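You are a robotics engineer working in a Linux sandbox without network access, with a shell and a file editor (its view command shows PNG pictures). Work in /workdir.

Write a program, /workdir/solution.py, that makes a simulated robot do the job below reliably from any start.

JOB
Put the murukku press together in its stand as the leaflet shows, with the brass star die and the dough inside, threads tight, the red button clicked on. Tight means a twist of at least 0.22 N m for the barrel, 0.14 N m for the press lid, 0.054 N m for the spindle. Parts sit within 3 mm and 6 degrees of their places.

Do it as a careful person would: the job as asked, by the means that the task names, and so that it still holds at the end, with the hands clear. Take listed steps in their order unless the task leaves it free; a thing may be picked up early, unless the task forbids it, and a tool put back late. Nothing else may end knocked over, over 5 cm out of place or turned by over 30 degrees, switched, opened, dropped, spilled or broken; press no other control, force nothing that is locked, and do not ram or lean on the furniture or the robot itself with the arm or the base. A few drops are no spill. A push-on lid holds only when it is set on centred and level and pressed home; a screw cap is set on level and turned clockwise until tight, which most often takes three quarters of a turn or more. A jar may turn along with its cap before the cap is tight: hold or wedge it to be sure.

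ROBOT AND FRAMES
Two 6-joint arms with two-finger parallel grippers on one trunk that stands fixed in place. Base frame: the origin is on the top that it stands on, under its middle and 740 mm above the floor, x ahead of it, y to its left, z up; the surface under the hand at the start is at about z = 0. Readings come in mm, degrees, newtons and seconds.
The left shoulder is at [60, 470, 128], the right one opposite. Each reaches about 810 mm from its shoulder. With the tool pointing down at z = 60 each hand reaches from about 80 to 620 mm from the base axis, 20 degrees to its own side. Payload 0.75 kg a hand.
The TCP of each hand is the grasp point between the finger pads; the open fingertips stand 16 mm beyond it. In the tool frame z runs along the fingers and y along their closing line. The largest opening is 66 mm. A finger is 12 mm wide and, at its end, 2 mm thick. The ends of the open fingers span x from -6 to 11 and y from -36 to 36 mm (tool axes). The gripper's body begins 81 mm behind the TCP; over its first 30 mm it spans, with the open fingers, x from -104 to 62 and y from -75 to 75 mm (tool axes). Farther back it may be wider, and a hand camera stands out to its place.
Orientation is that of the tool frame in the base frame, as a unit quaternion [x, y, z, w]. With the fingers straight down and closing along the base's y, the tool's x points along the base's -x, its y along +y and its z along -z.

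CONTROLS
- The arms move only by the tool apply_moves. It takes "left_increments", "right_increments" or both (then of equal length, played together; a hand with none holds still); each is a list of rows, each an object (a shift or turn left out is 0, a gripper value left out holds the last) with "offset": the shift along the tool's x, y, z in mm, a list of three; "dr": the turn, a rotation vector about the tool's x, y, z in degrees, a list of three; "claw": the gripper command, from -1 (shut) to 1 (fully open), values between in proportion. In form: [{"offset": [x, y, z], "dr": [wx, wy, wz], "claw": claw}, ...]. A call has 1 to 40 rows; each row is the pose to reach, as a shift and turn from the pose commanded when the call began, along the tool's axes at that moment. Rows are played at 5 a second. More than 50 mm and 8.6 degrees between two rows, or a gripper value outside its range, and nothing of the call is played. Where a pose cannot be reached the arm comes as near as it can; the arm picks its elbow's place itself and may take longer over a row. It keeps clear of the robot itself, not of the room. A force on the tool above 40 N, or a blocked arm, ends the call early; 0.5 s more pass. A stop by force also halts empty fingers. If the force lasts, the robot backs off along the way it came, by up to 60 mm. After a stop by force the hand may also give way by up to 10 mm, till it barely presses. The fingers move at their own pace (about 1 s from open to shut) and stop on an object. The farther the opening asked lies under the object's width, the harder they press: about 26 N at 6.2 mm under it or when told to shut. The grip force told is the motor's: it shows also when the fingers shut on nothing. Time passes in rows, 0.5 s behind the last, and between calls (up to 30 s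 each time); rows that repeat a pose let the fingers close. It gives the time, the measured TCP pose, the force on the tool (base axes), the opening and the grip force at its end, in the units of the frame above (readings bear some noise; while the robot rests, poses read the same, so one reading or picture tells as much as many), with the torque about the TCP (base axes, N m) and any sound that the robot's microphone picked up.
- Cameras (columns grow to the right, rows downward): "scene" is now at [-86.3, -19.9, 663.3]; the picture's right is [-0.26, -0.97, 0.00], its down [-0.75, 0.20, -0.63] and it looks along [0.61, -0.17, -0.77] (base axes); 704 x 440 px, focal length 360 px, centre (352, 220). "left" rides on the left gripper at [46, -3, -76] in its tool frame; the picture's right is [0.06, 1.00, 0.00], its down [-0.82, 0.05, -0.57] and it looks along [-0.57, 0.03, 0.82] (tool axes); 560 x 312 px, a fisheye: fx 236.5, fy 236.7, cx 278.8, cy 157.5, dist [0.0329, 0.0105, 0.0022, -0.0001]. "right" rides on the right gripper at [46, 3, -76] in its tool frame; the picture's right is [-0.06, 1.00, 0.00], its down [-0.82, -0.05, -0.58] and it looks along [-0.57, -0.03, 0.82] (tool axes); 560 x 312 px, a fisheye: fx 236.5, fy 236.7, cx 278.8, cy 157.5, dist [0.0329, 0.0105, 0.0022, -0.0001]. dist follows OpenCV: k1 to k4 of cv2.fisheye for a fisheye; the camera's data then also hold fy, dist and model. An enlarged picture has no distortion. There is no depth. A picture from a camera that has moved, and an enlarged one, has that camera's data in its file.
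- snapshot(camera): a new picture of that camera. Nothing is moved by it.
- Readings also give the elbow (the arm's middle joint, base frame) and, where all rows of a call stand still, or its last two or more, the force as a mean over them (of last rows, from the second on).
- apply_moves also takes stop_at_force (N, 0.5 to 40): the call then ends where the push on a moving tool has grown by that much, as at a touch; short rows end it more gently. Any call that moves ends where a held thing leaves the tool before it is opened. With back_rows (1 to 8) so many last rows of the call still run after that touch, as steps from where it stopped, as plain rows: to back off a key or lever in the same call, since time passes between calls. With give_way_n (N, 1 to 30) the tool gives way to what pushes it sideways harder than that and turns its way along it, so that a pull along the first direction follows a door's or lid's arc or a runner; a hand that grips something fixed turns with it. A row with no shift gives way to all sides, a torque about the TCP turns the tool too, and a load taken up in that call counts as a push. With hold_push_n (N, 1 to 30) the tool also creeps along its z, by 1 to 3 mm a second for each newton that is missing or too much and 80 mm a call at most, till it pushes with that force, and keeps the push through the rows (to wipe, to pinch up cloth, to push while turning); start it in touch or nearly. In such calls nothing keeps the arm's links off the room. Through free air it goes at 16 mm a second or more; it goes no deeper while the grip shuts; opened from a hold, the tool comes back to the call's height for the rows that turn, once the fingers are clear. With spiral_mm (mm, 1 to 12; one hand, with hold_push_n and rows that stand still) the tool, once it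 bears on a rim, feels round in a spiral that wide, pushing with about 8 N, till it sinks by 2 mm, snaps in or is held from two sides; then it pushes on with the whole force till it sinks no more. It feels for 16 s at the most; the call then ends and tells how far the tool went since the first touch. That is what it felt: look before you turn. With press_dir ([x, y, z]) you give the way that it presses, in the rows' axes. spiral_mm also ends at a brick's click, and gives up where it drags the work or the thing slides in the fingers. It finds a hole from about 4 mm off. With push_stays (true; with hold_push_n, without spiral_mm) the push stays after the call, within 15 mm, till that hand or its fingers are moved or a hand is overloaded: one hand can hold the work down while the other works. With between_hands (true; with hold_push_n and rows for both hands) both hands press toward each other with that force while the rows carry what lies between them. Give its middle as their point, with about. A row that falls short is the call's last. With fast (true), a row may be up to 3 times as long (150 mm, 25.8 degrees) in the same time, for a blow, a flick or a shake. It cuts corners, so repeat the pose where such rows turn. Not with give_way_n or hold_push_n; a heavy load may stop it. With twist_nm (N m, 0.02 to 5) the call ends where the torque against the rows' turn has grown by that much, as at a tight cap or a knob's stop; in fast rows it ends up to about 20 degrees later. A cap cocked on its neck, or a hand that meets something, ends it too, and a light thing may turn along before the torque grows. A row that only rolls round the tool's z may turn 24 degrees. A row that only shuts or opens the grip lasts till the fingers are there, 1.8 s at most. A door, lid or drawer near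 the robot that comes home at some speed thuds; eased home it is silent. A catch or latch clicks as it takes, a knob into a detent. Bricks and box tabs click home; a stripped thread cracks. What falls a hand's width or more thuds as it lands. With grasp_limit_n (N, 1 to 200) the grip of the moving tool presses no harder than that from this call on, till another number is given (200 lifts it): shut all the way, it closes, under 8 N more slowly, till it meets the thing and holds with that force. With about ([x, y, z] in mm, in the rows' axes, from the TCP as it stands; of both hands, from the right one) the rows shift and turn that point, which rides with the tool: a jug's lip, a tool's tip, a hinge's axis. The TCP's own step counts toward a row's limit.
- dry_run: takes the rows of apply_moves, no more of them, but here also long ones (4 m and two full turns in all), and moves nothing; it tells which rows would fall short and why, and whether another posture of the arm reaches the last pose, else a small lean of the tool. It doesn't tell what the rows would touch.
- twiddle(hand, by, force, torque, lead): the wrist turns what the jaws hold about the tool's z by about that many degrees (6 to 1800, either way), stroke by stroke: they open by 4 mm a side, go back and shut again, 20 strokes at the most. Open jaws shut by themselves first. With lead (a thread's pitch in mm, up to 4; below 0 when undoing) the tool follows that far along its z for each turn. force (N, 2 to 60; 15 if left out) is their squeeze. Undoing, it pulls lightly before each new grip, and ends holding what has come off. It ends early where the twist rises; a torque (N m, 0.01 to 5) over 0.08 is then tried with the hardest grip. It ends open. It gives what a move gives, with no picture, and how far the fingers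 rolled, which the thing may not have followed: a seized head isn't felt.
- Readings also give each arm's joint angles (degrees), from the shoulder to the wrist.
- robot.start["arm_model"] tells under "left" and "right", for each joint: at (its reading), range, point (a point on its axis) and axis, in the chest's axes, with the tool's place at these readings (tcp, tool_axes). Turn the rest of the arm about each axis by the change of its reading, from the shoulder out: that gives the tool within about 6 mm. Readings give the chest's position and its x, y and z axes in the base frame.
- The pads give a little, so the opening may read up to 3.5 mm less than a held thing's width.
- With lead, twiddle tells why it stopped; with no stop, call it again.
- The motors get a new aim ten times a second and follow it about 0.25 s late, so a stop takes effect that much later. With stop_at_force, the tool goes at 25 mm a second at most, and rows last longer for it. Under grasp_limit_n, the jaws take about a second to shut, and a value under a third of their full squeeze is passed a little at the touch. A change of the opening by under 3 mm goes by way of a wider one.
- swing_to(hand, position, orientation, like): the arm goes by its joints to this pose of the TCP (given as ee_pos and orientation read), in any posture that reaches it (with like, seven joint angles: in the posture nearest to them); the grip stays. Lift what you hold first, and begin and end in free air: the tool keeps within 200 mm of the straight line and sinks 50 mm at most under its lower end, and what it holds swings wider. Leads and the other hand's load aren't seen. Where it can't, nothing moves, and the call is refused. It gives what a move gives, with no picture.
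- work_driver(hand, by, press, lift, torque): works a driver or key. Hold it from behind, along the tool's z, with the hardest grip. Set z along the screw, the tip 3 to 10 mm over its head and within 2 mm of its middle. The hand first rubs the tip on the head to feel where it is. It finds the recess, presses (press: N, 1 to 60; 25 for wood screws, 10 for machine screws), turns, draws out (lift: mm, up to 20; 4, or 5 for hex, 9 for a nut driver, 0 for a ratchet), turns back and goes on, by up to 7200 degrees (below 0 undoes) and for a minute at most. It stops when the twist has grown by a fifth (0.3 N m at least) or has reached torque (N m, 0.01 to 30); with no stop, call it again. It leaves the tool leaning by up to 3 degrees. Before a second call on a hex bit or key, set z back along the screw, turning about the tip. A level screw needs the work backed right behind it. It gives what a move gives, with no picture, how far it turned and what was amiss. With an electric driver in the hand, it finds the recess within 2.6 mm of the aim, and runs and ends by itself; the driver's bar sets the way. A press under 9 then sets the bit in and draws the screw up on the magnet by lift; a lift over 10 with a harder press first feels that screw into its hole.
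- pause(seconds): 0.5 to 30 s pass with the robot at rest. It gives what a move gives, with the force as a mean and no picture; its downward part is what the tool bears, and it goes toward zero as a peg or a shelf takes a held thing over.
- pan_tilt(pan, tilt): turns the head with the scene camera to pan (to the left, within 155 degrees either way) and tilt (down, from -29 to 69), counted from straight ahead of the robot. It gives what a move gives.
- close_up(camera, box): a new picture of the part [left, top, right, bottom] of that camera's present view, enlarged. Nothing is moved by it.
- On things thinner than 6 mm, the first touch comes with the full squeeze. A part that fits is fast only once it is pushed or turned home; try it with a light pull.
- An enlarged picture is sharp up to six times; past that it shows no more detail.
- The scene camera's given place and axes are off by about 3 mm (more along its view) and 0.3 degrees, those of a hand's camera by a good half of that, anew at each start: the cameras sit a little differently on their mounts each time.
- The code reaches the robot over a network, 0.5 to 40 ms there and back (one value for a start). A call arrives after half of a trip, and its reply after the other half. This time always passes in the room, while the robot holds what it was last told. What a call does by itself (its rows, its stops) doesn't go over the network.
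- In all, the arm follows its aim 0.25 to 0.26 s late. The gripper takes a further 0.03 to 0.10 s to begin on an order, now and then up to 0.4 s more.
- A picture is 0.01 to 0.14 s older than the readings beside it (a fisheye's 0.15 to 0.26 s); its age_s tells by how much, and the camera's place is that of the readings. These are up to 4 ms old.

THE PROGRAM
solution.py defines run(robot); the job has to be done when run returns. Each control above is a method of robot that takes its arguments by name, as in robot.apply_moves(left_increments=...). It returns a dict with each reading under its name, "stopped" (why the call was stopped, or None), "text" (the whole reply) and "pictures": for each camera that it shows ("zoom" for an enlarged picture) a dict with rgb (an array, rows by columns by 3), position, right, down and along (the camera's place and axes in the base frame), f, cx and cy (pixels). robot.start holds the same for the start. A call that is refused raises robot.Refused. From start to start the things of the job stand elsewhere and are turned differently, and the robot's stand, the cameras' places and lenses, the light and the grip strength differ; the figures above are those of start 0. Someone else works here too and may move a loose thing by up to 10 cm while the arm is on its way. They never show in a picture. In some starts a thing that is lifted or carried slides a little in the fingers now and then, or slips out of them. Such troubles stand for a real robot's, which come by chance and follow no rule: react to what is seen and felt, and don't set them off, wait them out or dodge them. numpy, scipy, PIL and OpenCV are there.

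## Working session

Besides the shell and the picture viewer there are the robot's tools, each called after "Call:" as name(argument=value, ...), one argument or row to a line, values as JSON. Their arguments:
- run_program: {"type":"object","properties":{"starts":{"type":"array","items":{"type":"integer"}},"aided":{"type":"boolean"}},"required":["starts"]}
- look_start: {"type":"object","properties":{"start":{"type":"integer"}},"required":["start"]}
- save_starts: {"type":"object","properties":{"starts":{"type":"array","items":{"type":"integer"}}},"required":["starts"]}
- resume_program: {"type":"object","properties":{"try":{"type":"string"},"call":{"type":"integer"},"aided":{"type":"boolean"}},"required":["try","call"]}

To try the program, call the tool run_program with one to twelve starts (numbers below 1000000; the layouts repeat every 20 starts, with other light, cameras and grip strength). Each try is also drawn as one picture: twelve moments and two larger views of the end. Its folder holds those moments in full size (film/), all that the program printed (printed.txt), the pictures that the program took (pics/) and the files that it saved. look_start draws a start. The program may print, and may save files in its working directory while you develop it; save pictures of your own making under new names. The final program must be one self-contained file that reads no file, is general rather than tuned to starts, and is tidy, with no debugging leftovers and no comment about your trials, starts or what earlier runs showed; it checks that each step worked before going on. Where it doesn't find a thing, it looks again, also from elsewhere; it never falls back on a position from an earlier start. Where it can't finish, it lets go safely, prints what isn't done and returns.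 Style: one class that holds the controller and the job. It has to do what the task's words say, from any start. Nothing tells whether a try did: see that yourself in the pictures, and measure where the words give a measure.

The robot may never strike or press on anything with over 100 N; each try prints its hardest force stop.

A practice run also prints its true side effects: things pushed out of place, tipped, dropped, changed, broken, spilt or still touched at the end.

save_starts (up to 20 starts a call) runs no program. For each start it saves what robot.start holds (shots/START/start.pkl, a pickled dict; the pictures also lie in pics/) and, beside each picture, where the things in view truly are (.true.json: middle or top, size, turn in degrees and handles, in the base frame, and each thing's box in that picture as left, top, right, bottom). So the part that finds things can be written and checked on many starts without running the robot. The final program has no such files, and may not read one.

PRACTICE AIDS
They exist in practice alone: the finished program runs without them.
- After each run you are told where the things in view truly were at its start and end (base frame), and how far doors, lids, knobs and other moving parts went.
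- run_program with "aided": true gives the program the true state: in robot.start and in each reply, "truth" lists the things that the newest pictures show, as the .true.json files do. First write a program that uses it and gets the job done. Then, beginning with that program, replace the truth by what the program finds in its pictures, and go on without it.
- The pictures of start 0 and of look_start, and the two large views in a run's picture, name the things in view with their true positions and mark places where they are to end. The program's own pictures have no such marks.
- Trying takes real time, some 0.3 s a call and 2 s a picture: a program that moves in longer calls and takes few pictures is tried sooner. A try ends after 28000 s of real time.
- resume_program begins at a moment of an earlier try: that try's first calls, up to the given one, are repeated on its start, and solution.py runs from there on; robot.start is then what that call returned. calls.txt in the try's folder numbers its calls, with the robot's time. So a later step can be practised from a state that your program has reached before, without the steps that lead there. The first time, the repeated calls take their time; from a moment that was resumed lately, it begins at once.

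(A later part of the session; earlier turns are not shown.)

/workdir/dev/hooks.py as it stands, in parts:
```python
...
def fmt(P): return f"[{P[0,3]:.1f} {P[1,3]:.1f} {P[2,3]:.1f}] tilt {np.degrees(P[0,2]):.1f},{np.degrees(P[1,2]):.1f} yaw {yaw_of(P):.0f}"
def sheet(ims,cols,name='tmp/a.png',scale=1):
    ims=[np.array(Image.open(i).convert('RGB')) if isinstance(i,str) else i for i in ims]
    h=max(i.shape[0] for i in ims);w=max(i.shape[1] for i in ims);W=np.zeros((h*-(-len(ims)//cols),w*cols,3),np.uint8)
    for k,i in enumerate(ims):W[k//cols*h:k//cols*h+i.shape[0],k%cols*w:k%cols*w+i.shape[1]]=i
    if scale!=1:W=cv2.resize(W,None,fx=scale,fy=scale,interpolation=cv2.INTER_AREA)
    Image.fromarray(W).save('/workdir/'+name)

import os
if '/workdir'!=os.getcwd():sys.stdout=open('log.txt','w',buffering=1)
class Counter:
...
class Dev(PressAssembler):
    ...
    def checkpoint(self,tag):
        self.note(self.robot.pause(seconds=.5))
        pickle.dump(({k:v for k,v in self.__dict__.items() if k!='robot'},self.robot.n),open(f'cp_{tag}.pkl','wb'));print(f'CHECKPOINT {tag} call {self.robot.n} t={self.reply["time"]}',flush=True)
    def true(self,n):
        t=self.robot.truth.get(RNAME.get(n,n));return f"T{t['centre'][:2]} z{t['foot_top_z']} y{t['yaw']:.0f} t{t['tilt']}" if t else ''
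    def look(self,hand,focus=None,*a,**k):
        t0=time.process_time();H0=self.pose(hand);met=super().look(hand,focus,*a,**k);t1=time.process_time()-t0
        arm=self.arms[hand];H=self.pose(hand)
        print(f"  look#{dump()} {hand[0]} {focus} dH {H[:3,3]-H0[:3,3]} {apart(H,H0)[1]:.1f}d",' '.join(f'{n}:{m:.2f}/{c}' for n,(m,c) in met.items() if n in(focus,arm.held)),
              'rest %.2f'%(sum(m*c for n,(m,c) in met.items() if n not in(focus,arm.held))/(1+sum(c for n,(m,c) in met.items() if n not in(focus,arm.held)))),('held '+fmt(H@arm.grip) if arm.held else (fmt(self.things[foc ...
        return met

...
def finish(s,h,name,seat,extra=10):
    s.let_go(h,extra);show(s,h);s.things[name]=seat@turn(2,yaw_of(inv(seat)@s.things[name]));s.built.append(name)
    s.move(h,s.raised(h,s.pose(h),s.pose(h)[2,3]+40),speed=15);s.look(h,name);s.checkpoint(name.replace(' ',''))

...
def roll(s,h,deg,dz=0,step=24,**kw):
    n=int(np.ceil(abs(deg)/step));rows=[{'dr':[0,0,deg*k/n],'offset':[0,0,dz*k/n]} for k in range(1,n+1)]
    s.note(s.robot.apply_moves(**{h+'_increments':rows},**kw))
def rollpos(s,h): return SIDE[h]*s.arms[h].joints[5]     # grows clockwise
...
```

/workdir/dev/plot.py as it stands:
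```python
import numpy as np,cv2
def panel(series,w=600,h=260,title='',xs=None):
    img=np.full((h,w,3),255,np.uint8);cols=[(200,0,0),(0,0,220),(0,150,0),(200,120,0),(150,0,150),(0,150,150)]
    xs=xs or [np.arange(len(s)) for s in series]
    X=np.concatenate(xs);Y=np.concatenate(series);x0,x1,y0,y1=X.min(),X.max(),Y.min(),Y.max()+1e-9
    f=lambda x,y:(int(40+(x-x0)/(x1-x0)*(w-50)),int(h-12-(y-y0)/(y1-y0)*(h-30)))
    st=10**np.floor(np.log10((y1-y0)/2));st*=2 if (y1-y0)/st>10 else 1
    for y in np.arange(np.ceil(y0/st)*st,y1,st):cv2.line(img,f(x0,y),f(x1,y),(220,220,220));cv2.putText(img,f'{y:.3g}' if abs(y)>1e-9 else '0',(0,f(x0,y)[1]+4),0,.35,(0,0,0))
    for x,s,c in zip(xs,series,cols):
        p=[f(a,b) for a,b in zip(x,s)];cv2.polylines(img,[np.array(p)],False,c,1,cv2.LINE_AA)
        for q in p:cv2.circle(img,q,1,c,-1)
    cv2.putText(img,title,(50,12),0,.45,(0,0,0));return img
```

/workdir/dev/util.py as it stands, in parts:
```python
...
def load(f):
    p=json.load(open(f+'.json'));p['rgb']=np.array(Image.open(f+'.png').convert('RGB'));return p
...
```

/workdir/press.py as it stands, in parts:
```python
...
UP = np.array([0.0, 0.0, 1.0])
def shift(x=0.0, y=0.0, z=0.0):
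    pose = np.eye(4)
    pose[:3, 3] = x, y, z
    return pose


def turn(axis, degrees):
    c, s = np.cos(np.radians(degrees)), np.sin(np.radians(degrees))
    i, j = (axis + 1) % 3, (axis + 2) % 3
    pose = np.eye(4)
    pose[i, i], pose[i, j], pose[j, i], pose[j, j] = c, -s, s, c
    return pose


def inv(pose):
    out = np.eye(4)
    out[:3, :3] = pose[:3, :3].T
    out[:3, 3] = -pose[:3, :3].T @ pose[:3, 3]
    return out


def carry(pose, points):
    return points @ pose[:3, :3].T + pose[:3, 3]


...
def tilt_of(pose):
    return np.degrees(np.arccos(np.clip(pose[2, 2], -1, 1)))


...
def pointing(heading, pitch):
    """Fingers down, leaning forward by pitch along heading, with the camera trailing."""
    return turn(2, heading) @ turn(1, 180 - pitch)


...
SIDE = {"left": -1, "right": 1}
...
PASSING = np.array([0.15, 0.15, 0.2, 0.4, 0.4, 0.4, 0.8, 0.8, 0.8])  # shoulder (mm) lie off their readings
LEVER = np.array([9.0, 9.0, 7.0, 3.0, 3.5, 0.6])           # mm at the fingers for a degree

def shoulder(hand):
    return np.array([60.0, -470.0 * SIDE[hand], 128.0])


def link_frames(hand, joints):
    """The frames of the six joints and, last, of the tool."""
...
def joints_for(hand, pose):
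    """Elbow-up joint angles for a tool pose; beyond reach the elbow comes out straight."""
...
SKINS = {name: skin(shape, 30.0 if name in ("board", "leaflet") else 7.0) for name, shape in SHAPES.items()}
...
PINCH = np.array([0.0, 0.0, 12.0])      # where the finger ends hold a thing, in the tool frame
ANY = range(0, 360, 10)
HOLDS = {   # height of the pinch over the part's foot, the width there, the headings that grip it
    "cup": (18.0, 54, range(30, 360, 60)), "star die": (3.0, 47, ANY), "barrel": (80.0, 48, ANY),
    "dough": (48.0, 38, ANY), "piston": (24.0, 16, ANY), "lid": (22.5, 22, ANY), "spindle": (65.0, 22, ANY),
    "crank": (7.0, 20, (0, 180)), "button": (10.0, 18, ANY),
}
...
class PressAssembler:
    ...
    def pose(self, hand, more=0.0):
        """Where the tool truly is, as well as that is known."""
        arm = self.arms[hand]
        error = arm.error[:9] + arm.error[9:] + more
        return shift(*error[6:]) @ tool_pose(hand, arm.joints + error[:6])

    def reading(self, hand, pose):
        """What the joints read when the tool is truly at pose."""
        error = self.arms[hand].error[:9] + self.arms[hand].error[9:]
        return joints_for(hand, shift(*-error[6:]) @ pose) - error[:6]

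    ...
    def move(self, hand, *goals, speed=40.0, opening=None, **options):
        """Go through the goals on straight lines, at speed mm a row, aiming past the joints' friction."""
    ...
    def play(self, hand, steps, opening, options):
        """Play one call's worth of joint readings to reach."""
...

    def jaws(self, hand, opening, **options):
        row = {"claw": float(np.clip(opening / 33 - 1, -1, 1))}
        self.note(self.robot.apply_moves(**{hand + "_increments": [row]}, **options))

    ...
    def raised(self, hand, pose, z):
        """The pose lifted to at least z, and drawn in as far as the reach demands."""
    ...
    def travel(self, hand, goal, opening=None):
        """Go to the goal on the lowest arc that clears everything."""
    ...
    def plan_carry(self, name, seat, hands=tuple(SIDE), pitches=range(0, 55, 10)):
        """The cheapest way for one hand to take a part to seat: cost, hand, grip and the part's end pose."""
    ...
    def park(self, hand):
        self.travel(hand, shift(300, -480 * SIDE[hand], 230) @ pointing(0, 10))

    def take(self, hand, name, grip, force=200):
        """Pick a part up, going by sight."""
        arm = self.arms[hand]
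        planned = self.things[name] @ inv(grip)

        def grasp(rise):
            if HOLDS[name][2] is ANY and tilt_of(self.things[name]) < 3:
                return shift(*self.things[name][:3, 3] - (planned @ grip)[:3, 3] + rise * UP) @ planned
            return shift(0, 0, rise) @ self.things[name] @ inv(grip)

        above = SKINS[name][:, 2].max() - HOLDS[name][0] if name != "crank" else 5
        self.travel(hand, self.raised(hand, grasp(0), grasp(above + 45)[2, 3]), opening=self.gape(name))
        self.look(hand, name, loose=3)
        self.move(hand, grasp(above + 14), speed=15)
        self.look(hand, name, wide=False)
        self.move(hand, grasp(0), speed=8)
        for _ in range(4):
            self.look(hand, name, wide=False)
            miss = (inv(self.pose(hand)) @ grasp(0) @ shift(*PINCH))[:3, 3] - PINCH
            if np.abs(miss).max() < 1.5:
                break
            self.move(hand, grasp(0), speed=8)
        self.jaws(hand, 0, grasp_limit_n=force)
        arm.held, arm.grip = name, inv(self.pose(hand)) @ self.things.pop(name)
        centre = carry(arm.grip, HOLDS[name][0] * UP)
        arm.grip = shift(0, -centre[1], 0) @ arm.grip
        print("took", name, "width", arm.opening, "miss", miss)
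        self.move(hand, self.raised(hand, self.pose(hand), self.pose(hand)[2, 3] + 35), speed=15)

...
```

```bash
cd /workdir
ls -t tmp/*.py | head -20; cat tmp/an2.py | head -60; ls runs/00[5789]* runs/01[01]* | grep -v '^v0' | head -90
```

```text
tmp/hough.py
tmp/err2.py
tmp/err.py
tmp/loc.py
tmp/p2.py
tmp/p.py
tmp/fing.py
tmp/ov.py
tmp/an2.py
tmp/an1.py
tmp/kin0.py
import sys,time; sys.path.insert(0,'/workdir/dev')
from util import *
from scipy.optimize import least_squares
O=pickle.load(open('tmp/loc.pkl','rb'))
L=pickle.load(open('runs/005_start17/log.pkl','rb'))
h='left'
M0=O[27][3]
pq=readq(L[0][3],h);D=[];i=0;play=np.zeros(6)
hist=[]
for e in L[1:]:
    if e[0]!='pic':
        q=ik(h,readT(e[3],h),readq(e[3],h));hist.append(q);continue
    q0,H,cov,M=O[i];i+=1
    q=ik(h,campose(e[2])@np.linalg.inv(M0),q0)
    D.append((q,H@M@np.linalg.inv(M0),len(hist)))
hist=np.array([pq]+hist)
def plays(b):
    s=np.zeros(6);out=[]
    for d in np.diff(hist,axis=0): s=np.clip(s+d,-b,b);out.append(s)
    return out
def grav(q):
    F,E=frames(h,q);ms=[(F[1][0]@[20,0,200,1],.8),(F[2][0]@[0,0,100,1],.35),(F[3][0]@[0,0,50,1],.4),(F[4][0]@[0,0,40,1],.1),(E@[-10,0,-100,1],.7)]
    first=[1,2,3,4,5]
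    return np.array([sum(m*9.81e-3*np.cross(c[:3]-F[j][0][:3,3],[0,0,-1])@F[j][1] for (c,m),f in zip(ms,first) if f>=j) for j in range(6)])
G=[grav(d[0]) for d in D]
def res(x,use):
    x=x*use;r=[];pl=plays(np.radians(abs(x[24:30])))
    for (q,H,n),g in zip(D,G):
        P=expT(np.r_[x[12:15],np.radians(x[15:18])])@fk(h,q+np.radians(x[:6]+x[18:24]*g)-pl[n-1])@expT(np.r_[x[6:9],np.radians(x[9:12])])
        r.append(np.r_[H[:3,3]-P[:3,3],2*Ro.from_matrix(H[:3,:3]@P[:3,:3].T).as_rotvec(degrees=True)])
    return np.r_[np.ravel(r),x*.05]
for name,u in[('off',[1,0,0,0,0]),('off+tool',[1,1,0,0,0]),('off+grav',[1,0,0,1,0]),('off+tool+grav',[1,1,0,1,0]),('off+tool+play',[1,1,0,0,1]),('off+tool+grav+play',[1,1,0,1,1]),('all',[1,1,1,1,1])]:
    use=np.repeat(u,6);s=least_squares(res,np.r_[np.zeros(24),np.full(6,.2)],args=(use,),max_nfev=15)
    r=s.fun[:-30].reshape(-1,6);print(name,r.std(0));print((s.x*use).reshape(5,6)[np.array(u)>0])
print(r)
runs/005_start17:
calls.txt
film
film.png
log.pkl
pics
printed.txt
solution.py

runs/007_start15:
calls.txt
film
film.png
pics
printed.txt
solution.py

runs/008_start15:
calls.txt
film
film.png
pics
printed.txt
solution.py

runs/008_start17:
calls.txt
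film
film.png
pics
printed.txt
solution.py

runs/009_start15:
calls.txt
film
film.png
log.pkl
pics
printed.txt
solution.py

runs/010_start15:
calls.txt
cp_cup_in.pkl
cp_cup_over.pkl
cp_parked.pkl
film
film.png
pics
printed.txt
replies.txt
solution.py

runs/010_start16:
calls.txt
cp_cup_in.pkl
cp_cup_over.pkl
cp_parked.pkl
film
film.png
pics
printed.txt
replies.txt
solution.py

runs/011_start13:
calls.txt
film
film.png
pics
printed.txt
replies.txt
solution.py

runs/011_start16:
calls.txt
data.pkl
film
film.png
pics
printed.txt
replies.txt
solution.py
```

```bash
cd /workdir; cat > tmp/fr.py <<'EOF'
import sys; sys.path.insert(0,'/workdir/dev')
from hooks import *
from plot import panel
np.set_printoptions(precision=2)
L=pickle.load(open('runs/009_start15/log.pkl','rb'));h='left'
q0=joints_for(h,shift(395,80,120)@pointing(-50,10))
def torques(h,q,F,M):
    fr=link_frames(h,q);p=fr[-1][:3,3];out=[]
    for k,f in enumerate(fr):
        ax=f[:3,2]*SIDE[h] if k in(0,3,5) else f[:3,1]
        out.append(ax@(np.cross(p-f[:3,3],F)/1000+M))
    return np.array(out)
C=np.array([l[1][-1] for l in L]);A=np.array([l[2] for l in L]);T=np.array([torques(h,q0+l[2],np.array(l[4]),np.array(l[5])) for l in L])
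E=C-A
ims=[]
for j in range(6):
    k=np.polyfit(T[:,j],E[:,j],1);print(j,k,np.std(E[:,j]),np.std(E[:,j]-np.polyval(k,T[:,j])))
    ims.append(panel([E[:,j],np.polyval(k,T[:,j]),A[:,j]/3],w=900,h=200,title=f'j{j+1} red cmd-act, blue from torque, green act/3'))
sheet(ims,2)
print([ (i,l[0]) for i,l in enumerate(L) if i and l[0]!=L[i-1][0] and l[0]=='slow'],len(L))
EOF
python tmp/fr.py
```

```text
0 [-0.34 -0.02] 0.24420162524554506 0.22048206678789867
1 [-0.4  -0.11] 0.6120037514624738 0.4393121561310156
2 [-0.14 -0.13] 0.3753624561190389 0.31462354804345855
3 [-0.22 -0.17] 0.12782668422188972 0.12450375601232627
4 [-0.11  0.06] 0.25575537749892524 0.2345582897876198
5 [-2.89  0.05] 0.27441560431868156 0.19709863970510946
[(137, 'slow')] 157
```

View /workdir/tmp/a.png

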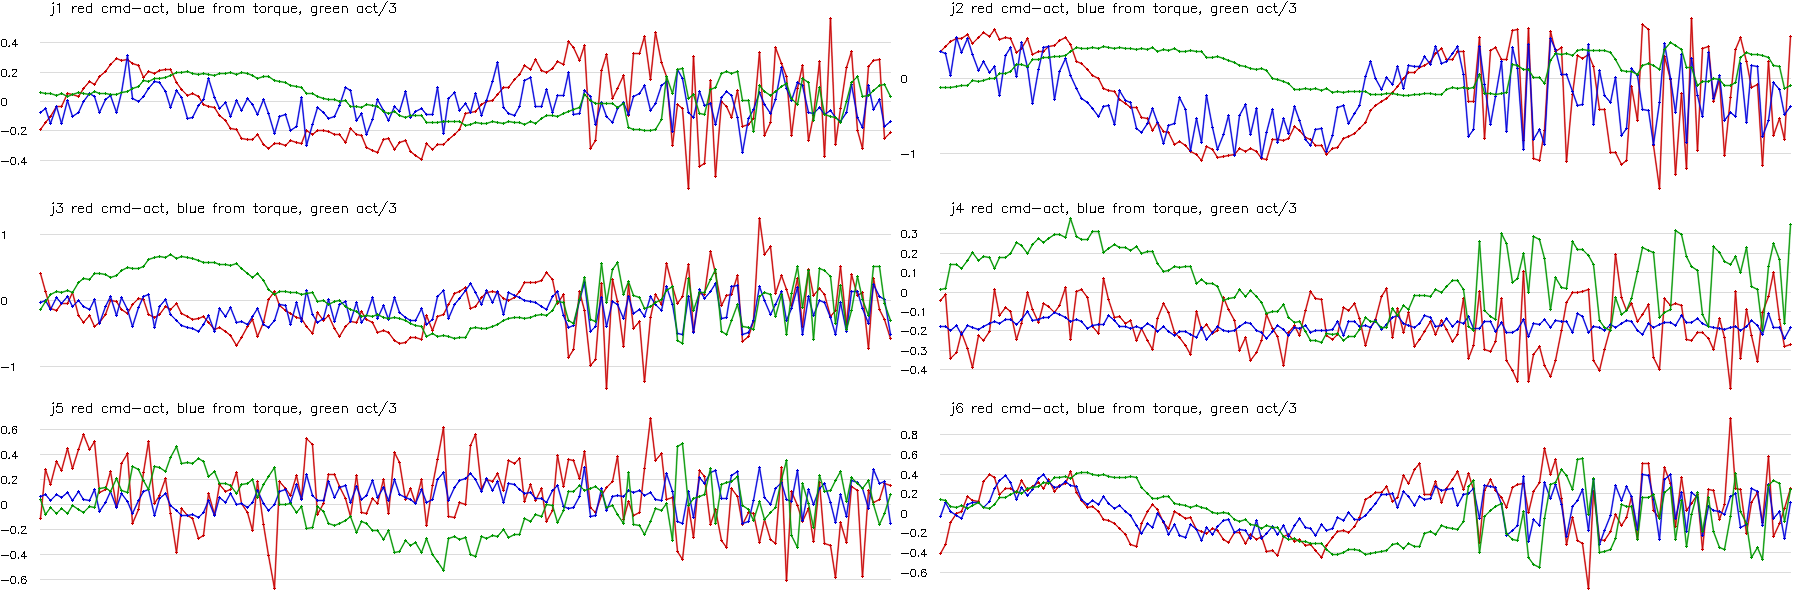

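```bash
cd /workdir; cat >> tmp/fr.py <<'EOF'
for i,l in enumerate(L):
    if l[0]=='wait':print(i,'d act',A[i]-A[i-1],'lag',E[i],'tau',T[i-1],T[i])
print()
for i in range(20,50):print(i,'dcmd',C[i]-C[i-1],'dact',A[i]-A[i-1],'F',L[i][4],round(L[i][3]-L[i-1][3],2))
EOF
python tmp/fr.py | tail -42
```

```text
[(137, 'slow')] 157
98 d act [ 0.04  0.01 -0.12 -0.07  0.    0.17] lag [ 0.37 -0.31 -0.74 -0.28  0.35  0.24] tau [-0.66  1.67  2.11 -0.23  0.9  -0.05] [ 0.18  1.45  1.85  0.07  0.77 -0.07]
102 d act [-0.05 -0.04 -0.1  -0.05  0.04  0.11] lag [-0.27  0.41 -0.89 -0.25 -0.06  0.24] tau [-0.17  1.26  2.52 -0.09  1.44 -0.08] [ 0.39  0.35  1.99  0.13  1.41 -0.07]
106 d act [-0.07 -0.01  0.32  0.06 -0.2  -0.04] lag [ 0.09  0.65 -0.01 -0.46  0.38  0.3 ] tau [ 0.35 -1.31 -0.82  0.16 -0.02  0.08] [ 0.07 -0.62 -0.47  0.08 -0.09  0.06]
110 d act [ 0.    0.02 -0.09 -0.04 -0.02 -0.09] lag [ 0.33 -1.09 -0.33 -0.28 -0.06  0.32] tau [-0.17  1.78  0.55 -0.05 -0.32  0.04] [-0.23  1.44  0.06 -0.04 -0.53  0.06]
114 d act [ 0.2  -0.05  0.15 -0.15 -0.05  0.4 ] lag [ 0.27  0.41 -0.05 -0.2   0.41  0.15] tau [-0.02 -1.24 -0.42 -0.13  0.16 -0.08] [-0.39 -0.39  0.16 -0.1   0.22 -0.01]
118 d act [ 0.02  0.04 -0.1  -0.    0.06  0.02] lag [-0.04  0.26  0.05  0.   -0.44 -0.31] tau [-0.73  0.63  2.71 -0.28  1.86 -0.03] [-0.54  0.61  2.86 -0.22  1.98 -0.07]
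122 d act [-0.02 -0.01  0.01 -0.11  0.05  0.01] lag [-0.42 -0.41  0.1  -0.3   0.23 -0.27] tau [-0.27 -0.52 -2.15  0.04 -1.45  0.13] [ 0.    0.31 -1.11  0.11 -1.05  0.08]
126 d act [ 0.04 -0.05 -0.15  0.06  0.05 -0.08] lag [-0.03 -1.09  0.08 -0.09 -0.35 -0.04] tau [-0.14  1.62  1.07 -0.04  0.08 -0.03] [-0.27  1.41  0.96 -0.13  0.08 -0.08]
130 d act [-0.01  0.06 -0.07 -0.05 -0.1   0.  ] lag [-0.16  0.65 -0.55 -0.07 -0.06  0.51] tau [ 0.95  0.76  2.85  0.2   2.   -0.12] [ 0.28  0.8   2.68 -0.06  1.87 -0.11]
134 d act [-0.09  0.31 -0.11  0.04  0.16  0.16] lag [-0.14 -0.01  0.81 -0.07 -0.29  0.31] tau [-0.01 -1.45 -0.86 -0.08  0.01 -0.1 ] [ 0.18 -0.28  0.66 -0.07  0.58 -0.12]

20 dcmd [0.03 0.06 0.08 0.04 0.04 0.06] dact [-0.   -0.    0.32  0.05 -0.21 -0.02] F [2.7, -1.9, 2.8] 0.7
21 dcmd [0.03 0.06 0.08 0.04 0.04 0.06] dact [0.04 0.05 0.12 0.07 0.55 0.18] F [-3.8, 6.2, -0.6] 0.7
22 dcmd [0.03 0.06 0.08 0.04 0.04 0.06] dact [ 0.01 -0.01  0.03 -0.   -0.03  0.01] F [0.8, 0.7, 1.2] 0.7
23 dcmd [0.03 0.06 0.08 0.04 0.04 0.06] dact [ 0.02  0.03 -0.04 -0.05 -0.09  0.04] F [1.7, -0.9, 2.0] 0.8
24 dcmd [0.03 0.06 0.08 0.04 0.04 0.06] dact [ 0.03  0.16  0.14  0.3   0.33 -0.06] F [-2.3, 2.8, 0.8] 0.7
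25 dcmd [-0.03 -0.06 -0.08 -0.04 -0.04 -0.06] dact [ 0.06  0.16 -0.18 -0.29  0.27  0.15] F [-2.5, 4.2, 0.3] 0.7
26 dcmd [-0.03 -0.06 -0.08 -0.04 -0.04 -0.06] dact [ 0.02 -0.03  0.07 -0.04 -0.4   0.02] F [-3.7, 5.0, -0.2] 0.7
27 dcmd [-0.03 -0.06 -0.08 -0.04 -0.04 -0.06] dact [ 0.01  0.02 -0.03 -0.    0.01  0.01] F [-5.0, 5.2, -0.8] 0.7
28 dcmd [-0.03 -0.06 -0.08 -0.04 -0.04 -0.06] dact [-0.05  0.02 -0.05  0.11 -0.02 -0.08] F [-4.7, 4.9, -1.1] 0.7
29 dcmd [-0.03 -0.06 -0.08 -0.04 -0.04 -0.06] dact [-0.01 -0.02 -0.1  -0.    0.12 -0.01] F [-5.0, 6.0, -1.7] 0.7
30 dcmd [-0.03 -0.06 -0.08 -0.04 -0.04 -0.06] dact [ 0.02  0.07 -0.11 -0.32 -0.07  0.01] F [-2.9, 4.0, -0.8] 0.8
31 dcmd [-0.03 -0.06 -0.08 -0.04 -0.04 -0.06] dact [-0.02 -0.04  0.02  0.07 -0.38 -0.04] F [-0.2, 1.9, -1.3] 0.9
32 dcmd [-0.03 -0.06 -0.08 -0.04 -0.04 -0.06] dact [-0.02 -0.04  0.02  0.05  0.12 -0.04] F [-4.5, 5.8, -2.3] 0.7
33 dcmd [-0.03 -0.06 -0.08 -0.04 -0.04 -0.06] dact [ 0.03  0.03 -0.11 -0.04 -0.29 -0.01] F [0.2, -0.4, -0.1] 0.7
34 dcmd [-0.03 -0.06 -0.08 -0.04 -0.04 -0.06] dact [ 0.   -0.01 -0.01 -0.    0.02  0.  ] F [-1.5, 1.9, -1.0] 0.7
35 dcmd [-0.03 -0.06 -0.08 -0.04 -0.04 -0.06] dact [ 0.03 -0.01 -0.03 -0.05 -0.06  0.04] F [0.9, -1.9, -1.0] 0.7
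36 dcmd [-0.03 -0.06 -0.08 -0.04 -0.04 -0.06] dact [-0.03 -0.05  0.08  0.06 -0.18 -0.05] F [-1.5, 1.9, -2.6] 0.8
37 dcmd [-0.03 -0.06 -0.08 -0.04 -0.04 -0.06] dact [ 0.03  0.07 -0.21 -0.1   0.2  -0.3 ] F [-1.5, 1.2, -2.8] 0.7
38 dcmd [-0.03 -0.06 -0.08 -0.04 -0.04 -0.06] dact [-0.03 -0.05 -0.24  0.02  0.03 -0.18] F [-2.4, 3.1, -2.4] 0.7
39 dcmd [-0.03 -0.06 -0.08 -0.04 -0.04 -0.06] dact [-0.03  0.09 -0.19  0.01  0.1  -0.14] F [-0.9, 0.9, -1.2] 0.7
40 dcmd [-0.03 -0.06 -0.08 -0.04 -0.04 -0.06] dact [-0.06 -0.16  0.18 -0.19 -0.43 -0.01] F [1.9, -2.9, -2.3] 0.7
41 dcmd [-0.03 -0.06 -0.08 -0.04 -0.04 -0.06] dact [ 0.03  0.05 -0.3  -0.12  0.3   0.07] F [-1.4, 1.9, -3.8] 0.7
42 dcmd [-0.03 -0.06 -0.08 -0.04 -0.04 -0.06] dact [ 0.   -0.04 -0.43  0.01  0.21  0.  ] F [-3.7, 3.6, -2.5] 0.8
43 dcmd [-0.03 -0.06 -0.08 -0.04 -0.04 -0.06] dact [-0.07  0.1  -0.21  0.07  0.21 -0.24] F [-2.4, 0.9, -2.2] 0.7
44 dcmd [-0.03 -0.06 -0.08 -0.04 -0.04 -0.06] dact [-0.03 -0.11  0.14 -0.01 -0.9  -0.03] F [1.4, -2.7, -0.6] 0.7
45 dcmd [-0.03 -0.06 -0.08 -0.04 -0.04 -0.06] dact [-0.02 -0.01 -0.01  0.    0.02 -0.02] F [1.8, -3.0, -1.5] 0.7
46 dcmd [-0.03 -0.06 -0.08 -0.04 -0.04 -0.06] dact [-0.07  0.02 -0.03  0.01  0.01 -0.07] F [-2.0, 0.6, -4.2] 0.7
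47 dcmd [-0.03 -0.06 -0.08 -0.04 -0.04 -0.06] dact [-0.02 -0.03 -0.02 -0.26 -0.21  0.06] F [3.0, -5.0, -2.1] 0.7
48 dcmd [-0.03 -0.06 -0.08 -0.04 -0.04 -0.06] dact [-0.03  0.02 -0.07  0.05  0.15 -0.04] F [-0.5, 0.7, -3.8] 0.8
49 dcmd [-0.03 -0.06 -0.08 -0.04 -0.04 -0.06] dact [-0.12 -0.24  0.04 -0.06 -0.53 -0.05] F [4.7, -8.2, -0.7] 0.7
```

```bash
cd /workdir
python - <<'EOF'
import re
p=open('/workdir/press.py').read()
p=p.replace('''        print("took", name, "width", arm.opening, "miss", miss)\n''','')
p=p.replace('''    def jaws(self, hand, opening, **options):''','''    def settle(self, hand, goal, point=PINCH, within=0.6, height=2.0, tries=6):
        """Aim at the goal over again till the readings put a point of the hand there; tells whether they do."""
        for k in range(tries + 1):
            miss = carry(self.pose(hand), point) - carry(goal, point)
            if np.hypot(*miss[:2]) < within and abs(miss[2]) < height:
                return True
            if k < tries:
                self.move(hand, goal, speed=8)
        return False

    def bear(self, hand, force, rows=3):
        """Lean straight down with that much more force, by aiming each joint off as its load asks."""
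        arm = self.arms[hand]
        frames = link_frames(hand, arm.joints)
        pinch = carry(frames[-1], PINCH)
        axes = [SIDE[hand] * frame[:3, 2] if k in (0, 3, 5) else frame[:3, 1] for k, frame in enumerate(frames)]
        torques = np.array([axis @ np.cross(pinch - frame[:3, 3], -UP) for axis, frame in zip(axes, frames)]) / 1000
        self.play(hand, [arm.joints + force * torques * GIVE * k / rows for k in range(1, rows + 1)], None, {})

    def jaws(self, hand, opening, **options):''')
p=p.replace('''LEVER = np''','''GIVE = np.array([0.6, 0.4, 0.3, 0.5, 0.5, 3.0])            # degrees that a joint yields to 1 N m
LEVER = np''')
open('/workdir/press.py','w').write(p)
h=open('/workdir/dev/hooks.py').read()
h=h.replace('''self.true(arm.held or focus),flush=True)''','''self.true(arm.held or focus),file=LOOKS,flush=True)''')
h=h.replace('''if '/workdir'!=os.getcwd():sys.stdout=open('log.txt','w',buffering=1)''','''LOOKS=sys.stdout
if '/workdir'!=os.getcwd():sys.stdout=open('log.txt','w',buffering=1);LOOKS=open('looks.txt','w')''')
h+='''
def brief(s,h,tag,*names):
    r=s.reply;t=r['text'].split('\\n');k=[i for i,l in enumerate(t) if l.startswith('head pan')][0];arm=s.arms[h]
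    if names:s.robot.snapshot(camera=h)
    print(f"{tag} c{s.robot.n} t{r['time']:.0f} F{r[h+'_wrist_force']} Mz{r[h+'_torque'][2]} w{r[h+'_gripper_width']}",fmt(s.pose(h)@arm.grip) if arm.held else fmt(s.pose(h)@shift(*PINCH)@turn(1,180)),*[l[:70] for l in t[:k] if not l.startswith(('left_','right_','chest','time'))][1:],*[l[:70] for l in t[k+1:]],*[n+':'+s.true(n) for n in names],flush=True)
def aim(s,h,onto,end,within=.8,tries=5):
    arm=s.arms[h]
    for k in range(tries):
        s.settle(h,end@inv(arm.grip),arm.grip[:3,3]);s.look(h,onto,wide=False)
        m=(s.pose(h)@arm.grip)[:3,3]-end[:3,3]
        if np.hypot(*m[:2])<within and abs(m[2])<2.5:break
    return m
def bring2(s,name,onto,seat,gap,within=1.,force=200,**kw):
    cost,h,grip,end=s.plan_carry(name,shift(0,0,gap)@seat,**kw);arm=s.arms[h]
    print('PLAN',name,round(cost,2),h,joints_for(h,end@inv(grip)).round(),'pitch',round(180-tilt_of(grip)),flush=True)
    o='left' if h=='right' else 'right'
    if abs(s.pose(o)[1,3])<400:s.park(o)
    s.take(h,name,grip,force);brief(s,h,'took',name)
    s.travel(h,s.raised(h,end@inv(arm.grip),(end@inv(arm.grip))[2,3]+22))
    s.look(h,onto,slid=2)
    print('aligned',aim(s,h,onto,end,within));brief(s,h,'over',name)
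    return h,end
def over(s,h,name,point,depth,rollto):
    """least leaning pose with tool z=depth at point, at that clockwise roll"""
    d=point[:2]-shoulder(h)[:2];head=np.degrees(np.arctan2(d[1],d[0]))
    for p in np.arange(0,20,.5):
        G=shift(*point)@pointing(head,p)@turn(2,rollto)@shift(0,0,-depth)
        if s.reading(h,G)[2]>21:return G,p
def screw(s,h,name,height,depth,width,twist,pitch,strokes,force=200,names=()):
    arm=s.arms[h]
    def G(r):return over(s,h,name,carry(s.things[name],height*UP),depth,r)[0]
    print('lean',over(s,h,name,carry(s.things[name],height*UP),depth,0)[1])
    s.travel(h,s.raised(h,G(0),G(0)[2,3]+25+SKINS[name][:,2].max()-height+16-depth),opening=width);s.look(h,name)
    s.move(h,shift(0,0,18)@G(0),speed=10) if s.reading(h,shift(0,0,18)@G(0))[2]>21 else s.move(h,over(s,h,name,carry(s.things[name],(height+18)*UP),depth,0)[0],speed=10)
    s.look(h,name,wide=False);s.move(h,G(0),speed=8)
    for k in range(strokes):
        roll(s,h,-150-rollpos(s,h))
        for _ in range(3):
            s.look(h,name,wide=False)
            if s.settle(h,G(-150),depth*UP,.8,2.5,0):break
            s.settle(h,G(-150),depth*UP,.5)
        s.jaws(h,0,grasp_limit_n=force)
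        roll(s,h,300,0,twist_nm=twist);brief(s,h,f'stroke{k}',name,*names);stop=s.reply['stopped']
        s.jaws(h,width);s.things[name]=shift(0,0,-pitch*300/360)@s.things[name]
        if stop:arm.slack*=0;break
    brief(s,h,'end',name,*names)
'''
open('/workdir/dev/hooks.py','w').write(h)
EOF
cat > solution.py <<'EOF'
import sys; sys.path.insert(0,'/workdir/dev')
from hooks import *
def run(robot):
    s=Dev(robot,'/workdir/runs/015_start16/cp_barrel.pkl');h='left';arm=s.arms[h];S=s.things['stand'];Z=lambda z:S@shift(0,0,z)
    arm.slack*=0;s.jaws(h,62);arm.held=None;s.things['barrel']=Z(34);s.built.append('barrel')
    s.move(h,s.raised(h,s.pose(h),s.pose(h)[2,3]+40),speed=10);roll(s,h,-rollpos(s,h));brief(s,h,'begin','barrel','cup');s.look(h,'barrel')
    HOLDS['dough']=(52.,38,ANY)
    h,end=bring2(s,'dough','barrel',Z(34),100,force=12);arm=s.arms[h]
    s.move(h,shift(0,0,-45)@end@inv(arm.grip),speed=8);brief(s,h,'in','dough');finish(s,h,'dough',Z(34),6);brief(s,h,'done','dough','barrel')
    h,end=bring2(s,'piston','barrel',Z(94),39);arm=s.arms[h]
    s.move(h,shift(0,0,-24)@end@inv(arm.grip),speed=6);brief(s,h,'in','piston');finish(s,h,'piston',Z(94),5);brief(s,h,'done','piston','dough')
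    h,end=bring2(s,'lid','barrel',Z(119),13);arm=s.arms[h];s.checkpoint('lid_over')
    s.bear(h,4);brief(s,h,'bear','lid');s.look(h,'barrel',wide=False);brief(s,h,'bear')
    finish(s,h,'lid',Z(125),8);brief(s,h,'done','lid')
    if h!='left':s.park(h)
    screw(s,'left','lid',21,12,36,.25,1.5,8,names=('barrel',));s.checkpoint('lid_tight')
EOF
```

```text
(no output)
```

Call:
resume_program(
  try="015_start16",
  call=184,
  aided=true,
)

```text
start 16: the program ran to its end; ended at 424 s after 212 calls; force stops 0; side effects: none; picture: runs/016_start16/film.png
truly, at the start (base frame, mm): die cup middle [212.0, 379.0, 24.0], turned -91.0 degrees; star die middle [375.0, 280.0, 26.0], turned -90.0 degrees; dough roll middle [274.0, -389.0, 42.0], turned 28.0 degrees; piston middle [441.0, -292.0, 28.0], turned 86.0 degrees; press crank middle [360.0, -300.0, 36.0], turned -89.0 degrees; barrel middle [169.0, 159.0, 60.0], turned 30.0 degrees; press lid middle [149.0, 60.0, 26.0], turned -27.0 degrees; spindle middle [365.0, -220.0, 59.0], turned -90.0 degrees; end button middle [495.0, -110.0, 20.0], turned 27.0 degrees; iron stand middle [345.0, 30.0, 26.0], turned -90.0 degrees; press board middle [410.0, 30.0, 19.0], turned -90.0 degrees; ribbon die middle [375.0, 200.0, 26.0], turned -90.0 degrees; leaflet middle [578.0, 230.0, 145.0], turned -90.0 degrees; sev die middle [375.0, 360.0, 26.0], turned -90.0 degrees
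truly, at the end (base frame, mm): die cup middle [345.0, 30.0, 42.0], turned -150.0 degrees; star die middle [345.0, 29.0, 44.0], turned -115.0 degrees; dough roll middle [290.0, -334.0, 42.0], turned 29.0 degrees; press crank middle [359.0, -300.0, 36.0], turned -89.0 degrees; barrel middle [345.0, 30.0, 93.0], turned -36.0 degrees; press lid middle [345.0, 30.0, 145.0], turned 1.0 degrees; spindle middle [365.0, -220.0, 59.0], turned -90.0 degrees; end button middle [495.0, -110.0, 20.0], turned 27.0 degrees; iron stand middle [345.0, 30.0, 26.0], turned -90.0 degrees; press board middle [410.0, 30.0, 19.0], turned -90.0 degrees; ribbon die middle [375.0, 200.0, 26.0], turned -90.0 degrees; leaflet middle [578.0, 230.0, 145.0], turned -90.0 degrees; sev die middle [375.0, 360.0, 26.0], turned -90.0 degrees
```

```bash
cd /workdir; cut -c1-250 $(ls -d runs/* | tail -1)/log.txt
```

```text
begin c188 t189 F[-1.7, 3.0, -1.0] Mz-0.05 w62.1 [350.4 35.6 173.1] tilt -1.4,2.1 yaw -54 barrel:T[337.0, 26.0] z[45.0, 149.0] y-37 t9 cup:T[344.0, 30.0] z[30.0, 62.0] y-151 t9
PLAN dough 0.16 right [60. 31. 51. -0. 78.  0.] pitch 20
took c206 t217 F[0.3, -1.3, -3.8] Mz0.06 w0.1 [272.6 -391.9 44.8] tilt 0.2,-0.3 yaw 30 dough:T[290.0, -334.0] z[12.0, 72.0] y29 t0
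aligned [ 0.3 -0.4  0.2]
over c221 t237 F[-3.8, -8.3, -2.6] Mz0.12 w0.1 [345.3 29.6 146.2] tilt -0.2,0.1 yaw 70 dough:T[290.0, -334.0] z[12.0, 72.0] y29 t0
in c223 t240 F[0.4, 2.0, 3.7] Mz-0.04 w0.1 [346.6 32.5 102.8] tilt -0.3,-0.5 yaw 70 dough:T[290.0, -334.0] z[12.0, 72.0] y29 t0
   > 240.4 F [-1.9, -2.1, 1.5] M [0.12, -0.04, -0.06] w 5.9 [350.3 38.5 150.6] tilt -15.4,-29.8 yaw 56 [] []
CHECKPOINT dough call 228 t=243.8
done c229 t244 F[0.5, 0.3, -5.7] Mz0.03 w5.9 [350.9 36.8 188.6] tilt -15.6,-29.7 yaw 56 dough:T[290.0, -334.0] z[12.0, 72.0] y29 t0 barrel:T[345.0, 30.0] z[46.0, 141.0] y-36 t0
PLAN piston 0.16 right [60. 30. 57. -0. 72.  0.] pitch 20
took c245 t261 F[-1.3, 0.6, -6.2] Mz-0.04 w15.2 [441.9 -293.1 43.0] tilt 0.3,0.3 yaw 87 piston:T[440.0, -293.0] z[42.0, 75.0] y86 t1
aligned [-0.6  0.1  0.6]
over c257 t275 F[7.9, 14.2, 1.4] Mz-0.13 w15.2 [344.4 30.1 145.6] tilt 0.1,-0.3 yaw 120 piston:T[344.0, 29.0] z[145.0, 178.0] y120 t1
in c259 t277 F[6.6, 11.6, 1.7] Mz-0.07 w15.2 [346.5 31.1 125.9] tilt -0.5,-0.3 yaw 120 piston:T[346.0, 30.0] z[125.0, 158.0] y120 t1
   > 278.3 F [7.6, 11.7, 3.2] M [-0.07, 0.11, -0.02] w 20.1 [347.4 34.1 154.7] tilt -10.8,-17.6 yaw 60 [] []
CHECKPOINT piston call 264 t=282.1
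done c265 t282 F[-5.8, -10.9, -4.8] Mz-0.02 w20.1 [345.9 32.5 195.1] tilt -11.0,-17.6 yaw 60 piston:T[346.0, 30.0] z[46.0, 78.0] y122 t0 dough:T[290.0, -334.0] z[12.0, 72.0] y29 t0
PLAN lid 0.0 left [58. 27. 62. -1. 81.  8.] pitch 10
took c281 t308 F[-0.1, 0.0, -6.2] Mz-0.09 w21.2 [148.2 64.0 39.9] tilt 0.1,-0.7 yaw -27 lid:T[149.0, 64.0] z[40.0, 68.0] y-27 t1
aligned [-0.  -0.   0.9]
over c294 t321 F[0.0, 1.3, -5.8] Mz0.01 w21.2 [345.0 30.0 144.9] tilt -0.3,-0.2 yaw -1 lid:T[345.0, 31.0] z[148.0, 176.0] y0 t1
CHECKPOINT lid_over call 295 t=323.3
bear c297 t324 F[-3.2, 5.8, -0.6] Mz-0.03 w21.2 [343.9 31.9 138.9] tilt 0.2,-1.2 yaw -1 lid:T[344.0, 32.0] z[140.0, 169.0] y1 t1
bear c298 t324 F[-3.2, 5.8, -0.6] Mz-0.03 w21.2 [344.6 31.3 139.3] tilt -0.3,-0.0 yaw -1
   > 326.5 F [0.5, 0.6, 1.8] M [0.1, 0.02, -0.04] w 29.4 [343.9 31.8 160.1] tilt -5.5,7.4 yaw -51 [] []
CHECKPOINT lid call 303 t=330.7
done c304 t331 F[-5.7, 8.8, -5.0] Mz0.07 w29.4 [343.5 33.4 202.9] tilt -6.0,7.2 yaw -51 lid:T[345.0, 31.0] z[137.0, 165.0] y1 t0
lean 0.0
stroke0 c319 t350 F[-3.5, 4.7, -0.6] Mz0.1 w21.2 [346.3 29.6 155.4] tilt 0.0,0.1 yaw 154 lid:T[345.0, 30.0] z[135.0, 163.0] y64 t0 barrel:T[345.0, 30.0] z[46.0, 141.0] y-38 t0
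stroke1 c345 t376 F[6.4, -7.1, -0.5] Mz0.07 w19.7 [344.5 30.4 156.6] tilt -0.2,-0.2 yaw 154 lid:T[345.0, 30.0] z[134.0, 162.0] y131 t0 barrel:T[345.0, 30.0] z[46.0, 141.0] y-39 t0
stroke2 c371 t401 F[3.8, -5.8, -0.7] Mz0.09 w21.1 [343.7 31.7 154.4] tilt -0.0,-0.3 yaw 154 lid:T[344.0, 31.0] z[132.0, 161.0] y-169 t1 barrel:T[344.0, 31.0] z[46.0, 142.0] y-38 t1
stroke3 c393 t422 F[7.6, -8.1, 3.5] Mz-0.08 w0.0 [357.0 32.5 153.6] tilt -1.3,0.3 yaw -174 stopped in row 13 (left hand): the held thing left the tool; the comma lid:T[340.0, 31.0] z[131.0, 161.0] y1 t2 barrel:T[342.0, 30.0] z[46.0, 143.0] y-36 t2
end c395 t423 F[-1.0, 1.5, -0.9] Mz-0.05 w36.2 [355.9 33.8 153.7] tilt -0.9,-0.0 yaw -174 lid:T[345.0, 30.0] z[131.0, 159.0] y1 t0 barrel:T[345.0, 30.0] z[46.0, 141.0] y-36 t0
CHECKPOINT lid_tight call 396 t=424.4
```

```bash
cd /workdir; ls runs/016_start16/film runs/016_start16/pics | head -40; head -3 runs/016_start16/looks.txt | cut -c1-200; grep -A3 -E "^18[5-7] " runs/016_start16/replies.txt | cut -c1-200; sed -n 26,50p runs/016_start16/looks.txt | cut -c1-170
```

```text
runs/016_start16/film:
00_0s.png
01_27s.png
02_52s.png
03_69s.png
04_93s.png
05_121s.png
06_151s.png
07_189s.png
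08_237s.png
09_282s.png
10_351s.png
11_424s.png

runs/016_start16/pics:
216_left.json
216_left.png
217_left.json
217_left.png
218_zoom.json
218_zoom.png
223_right.json
223_right.png
224_zoom.json
224_zoom.png
226_zoom.json
226_zoom.png
228_zoom.json
228_zoom.png
231_zoom.json
231_zoom.png
233_zoom.json
233_zoom.png
236_right.json
236_right.png
240_right.json
240_right.png
241_zoom.json
241_zoom.png
245_zoom.json
  look#1 l barrel dH [-0.3  1.4  0.3] 1.3d barrel:0.25/1129 rest 0.69 [345.0 30.0 46.0] tilt 0.0,0.0 yaw -90 T[337.0, 26.0] z[45.0, 149.0] y-37 t9
  look#2 r dough dH [-2.4  0.3 -1.1] 0.2d dough:0.27/525 rest 0.90 [276.6 -391.2 12.0] tilt 0.0,0.0 yaw 31 T[290.0, -334.0] z[12.0, 72.0] y29 t0
  look#3 r dough dH [ 4.5 -0.3 -0.3] 0.6d dough:0.43/406 rest 0.99 [276.6 -391.2 12.0] tilt 0.0,0.0 yaw 31 T[290.0, -334.0] z[12.0, 72.0] y29 t0
185 apply_moves {'left_increments': 1} time: 186.2
left_ee_pos: [351.5, 44.8, 145.7]
left_orientation: [0.955, 0.298, -0.006, 0.005]
left_wrist_force: [-0.8, 2.0, -0.9]
--
186 apply_moves {'left_increments': 4} time: 187.6
left_ee_pos: [351.5, 44.8, 183.4]
left_orientation: [0.955, 0.297, -0.006, 0.004]
left_wrist_force: [-7.7, 11.6, -5.0]
--
187 apply_moves {'left_increments': 4} time: 188.9
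left_ee_pos: [351.0, 44.0, 183.8]
left_orientation: [0.47, 0.882, -0.009, -0.002]
left_wrist_force: [-1.7, 3.0, -1.0]
  look#26 l lid dH [ 0.  -0.1  0.2] 0.1d lid:0.95/727 rest 0.86 [148.1 60.0 12.0] tilt 0.0,-0.0 yaw -27 T[149.0, 60.0] z[12.0, 40.0] y-27 t0
  look#27 l barrel dH [-0.8 -0.5  0.2] 0.1d barrel:0.93/349 lid:0.97/775 rest 0.84 held [347.6 31.4 161.7] tilt 0.5,-1.1 yaw -0 T[347.0, 32.0] z[161.0, 190.0] y1 t1
  look#28 l barrel dH [-0.2 -0.6 -1.8] 0.1d barrel:0.99/134 lid:0.98/595 rest 0.81 held [344.5 29.0 141.3] tilt -0.1,0.1 yaw 0 T[344.0, 30.0] z[142.0, 171.0] y1 t1
  look#29 l barrel dH [-0.4 -0.1 -0.7] 0.3d barrel:0.98/136 lid:0.98/594 rest 0.90 held [345.0 30.0 144.9] tilt -0.3,-0.2 yaw -1 T[345.0, 31.0] z[147.0, 175.0] y0 t1
  look#30 l barrel dH [ 0.6 -0.1  0.4] 0.4d barrel:0.99/121 lid:0.98/593 rest 0.87 held [344.6 31.3 139.3] tilt -0.3,-0.0 yaw -1 T[344.0, 32.0] z[140.0, 169.0] y1 t1
  look#31 l lid dH [-1.   0.3  0.5] 0.3d lid:0.96/978 rest 0.88 [345.0 30.0 137.0] tilt 0.0,0.0 yaw -1 T[345.0, 31.0] z[137.0, 165.0] y1 t0
  look#32 l lid dH [-0.8  0.1  0.1] 0.3d lid:0.96/964 rest 0.85 [345.0 30.0 137.0] tilt 0.0,0.0 yaw -1 T[345.0, 31.0] z[137.0, 165.0] y1 t0
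  look#33 l lid dH [-0.2 -0.4  0.6] 0.2d lid:0.99/732 rest 0.84 [345.0 30.0 137.0] tilt 0.0,0.0 yaw -1 T[345.0, 31.0] z[137.0, 165.0] y1 t0
  look#34 l lid dH [-0.  -0.7 -0.5] 0.7d lid:0.98/711 rest 0.89 [345.0 30.0 137.0] tilt 0.0,0.0 yaw -1 T[345.0, 31.0] z[137.0, 165.0] y4 t0
  look#35 l lid dH [ 0.1  0.3 -0.1] 0.5d lid:0.98/709 rest 0.83 [345.0 30.0 137.0] tilt 0.0,0.0 yaw -1 T[345.0, 31.0] z[137.0, 165.0] y4 t0
  look#36 l lid dH [-0.8  0.1  0.1] 0.3d lid:0.99/706 rest 0.80 [345.0 30.0 135.8] tilt 0.0,0.0 yaw -1 T[345.0, 30.0] z[135.0, 163.0] y64 t0
  look#37 l lid dH [ 0.2 -0.4  1.8] 0.4d lid:0.98/711 rest 0.82 [345.0 30.0 135.8] tilt 0.0,0.0 yaw -1 T[345.0, 30.0] z[135.0, 163.0] y64 t0
  look#38 l lid dH [ 0.   0.8 -1.9] 0.6d lid:0.99/709 rest 0.83 [345.0 30.0 135.8] tilt 0.0,0.0 yaw -1 T[345.0, 30.0] z[135.0, 163.0] y64 t0
  look#39 l lid dH [ 1.1 -0.8 -0.3] 0.4d lid:0.98/714 rest 0.85 [345.0 30.0 134.5] tilt 0.0,0.0 yaw -1 T[345.0, 30.0] z[134.0, 162.0] y131 t0
  look#40 l lid dH [-0.7  1.1  0.2] 0.4d lid:0.99/712 rest 0.78 [345.0 30.0 134.5] tilt 0.0,0.0 yaw -1 T[345.0, 30.0] z[134.0, 162.0] y131 t0
  look#41 l lid dH [-0.1 -0.2  0.1] 0.0d lid:0.99/709 rest 0.81 [345.0 30.0 134.5] tilt 0.0,0.0 yaw -1 T[345.0, 30.0] z[134.0, 162.0] y131 t0
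  look#42 l lid dH [-0.6 -0.   0.5] 0.7d lid:0.98/719 rest 0.82 [345.0 30.0 133.2] tilt 0.0,0.0 yaw -1 T[345.0, 30.0] z[132.0, 160.0] y-169 t0
  look#43 l lid dH [-0.3  0.   0.1] 1.0d lid:0.97/709 rest 0.83 [345.0 30.0 133.2] tilt 0.0,0.0 yaw -1 T[345.0, 30.0] z[132.0, 160.0] y-169 t0
  look#44 l lid dH [0.2 0.2 0.5] 0.7d lid:0.98/714 rest 0.81 [345.0 30.0 133.2] tilt 0.0,0.0 yaw -1 T[345.0, 30.0] z[132.0, 160.0] y-169 t0
```

```bash
cd /workdir; grep -A2 -E "^18[1-6] " runs/015_start16/replies.txt | cut -c1-200; python -c "
import sys; sys.path.insert(0,'dev')
from hooks import *
sheet(['runs/016_start16/pics/216_left.png','runs/016_start16/pics/218_zoom.png','runs/016_start16/film/07_189s.png','runs/016_start16/film/11_424s.png'],2,scale=.8)"
```

```text
182 apply_moves {'left_increments': 2, 'twist_nm': 0.3} time: 183.7
left_ee_pos: [343.0, 39.8, 145.3]
left_orientation: [0.952, 0.306, -0.011, 0.005]
--
184 pause {'seconds': 0.5} time: 184.7
left_ee_pos: [343.0, 39.8, 145.3]
left_orientation: [0.952, 0.307, -0.011, 0.005]
--
185 apply_moves {'left_increments': 1} time: 186.1
left_ee_pos: [343.3, 39.7, 145.3]
left_orientation: [0.952, 0.307, -0.01, 0.004]
--
186 apply_moves {'left_increments': 4} time: 187.4
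left_ee_pos: [342.7, 39.5, 181.8]
left_orientation: [0.952, 0.307, -0.014, -0.002]
```

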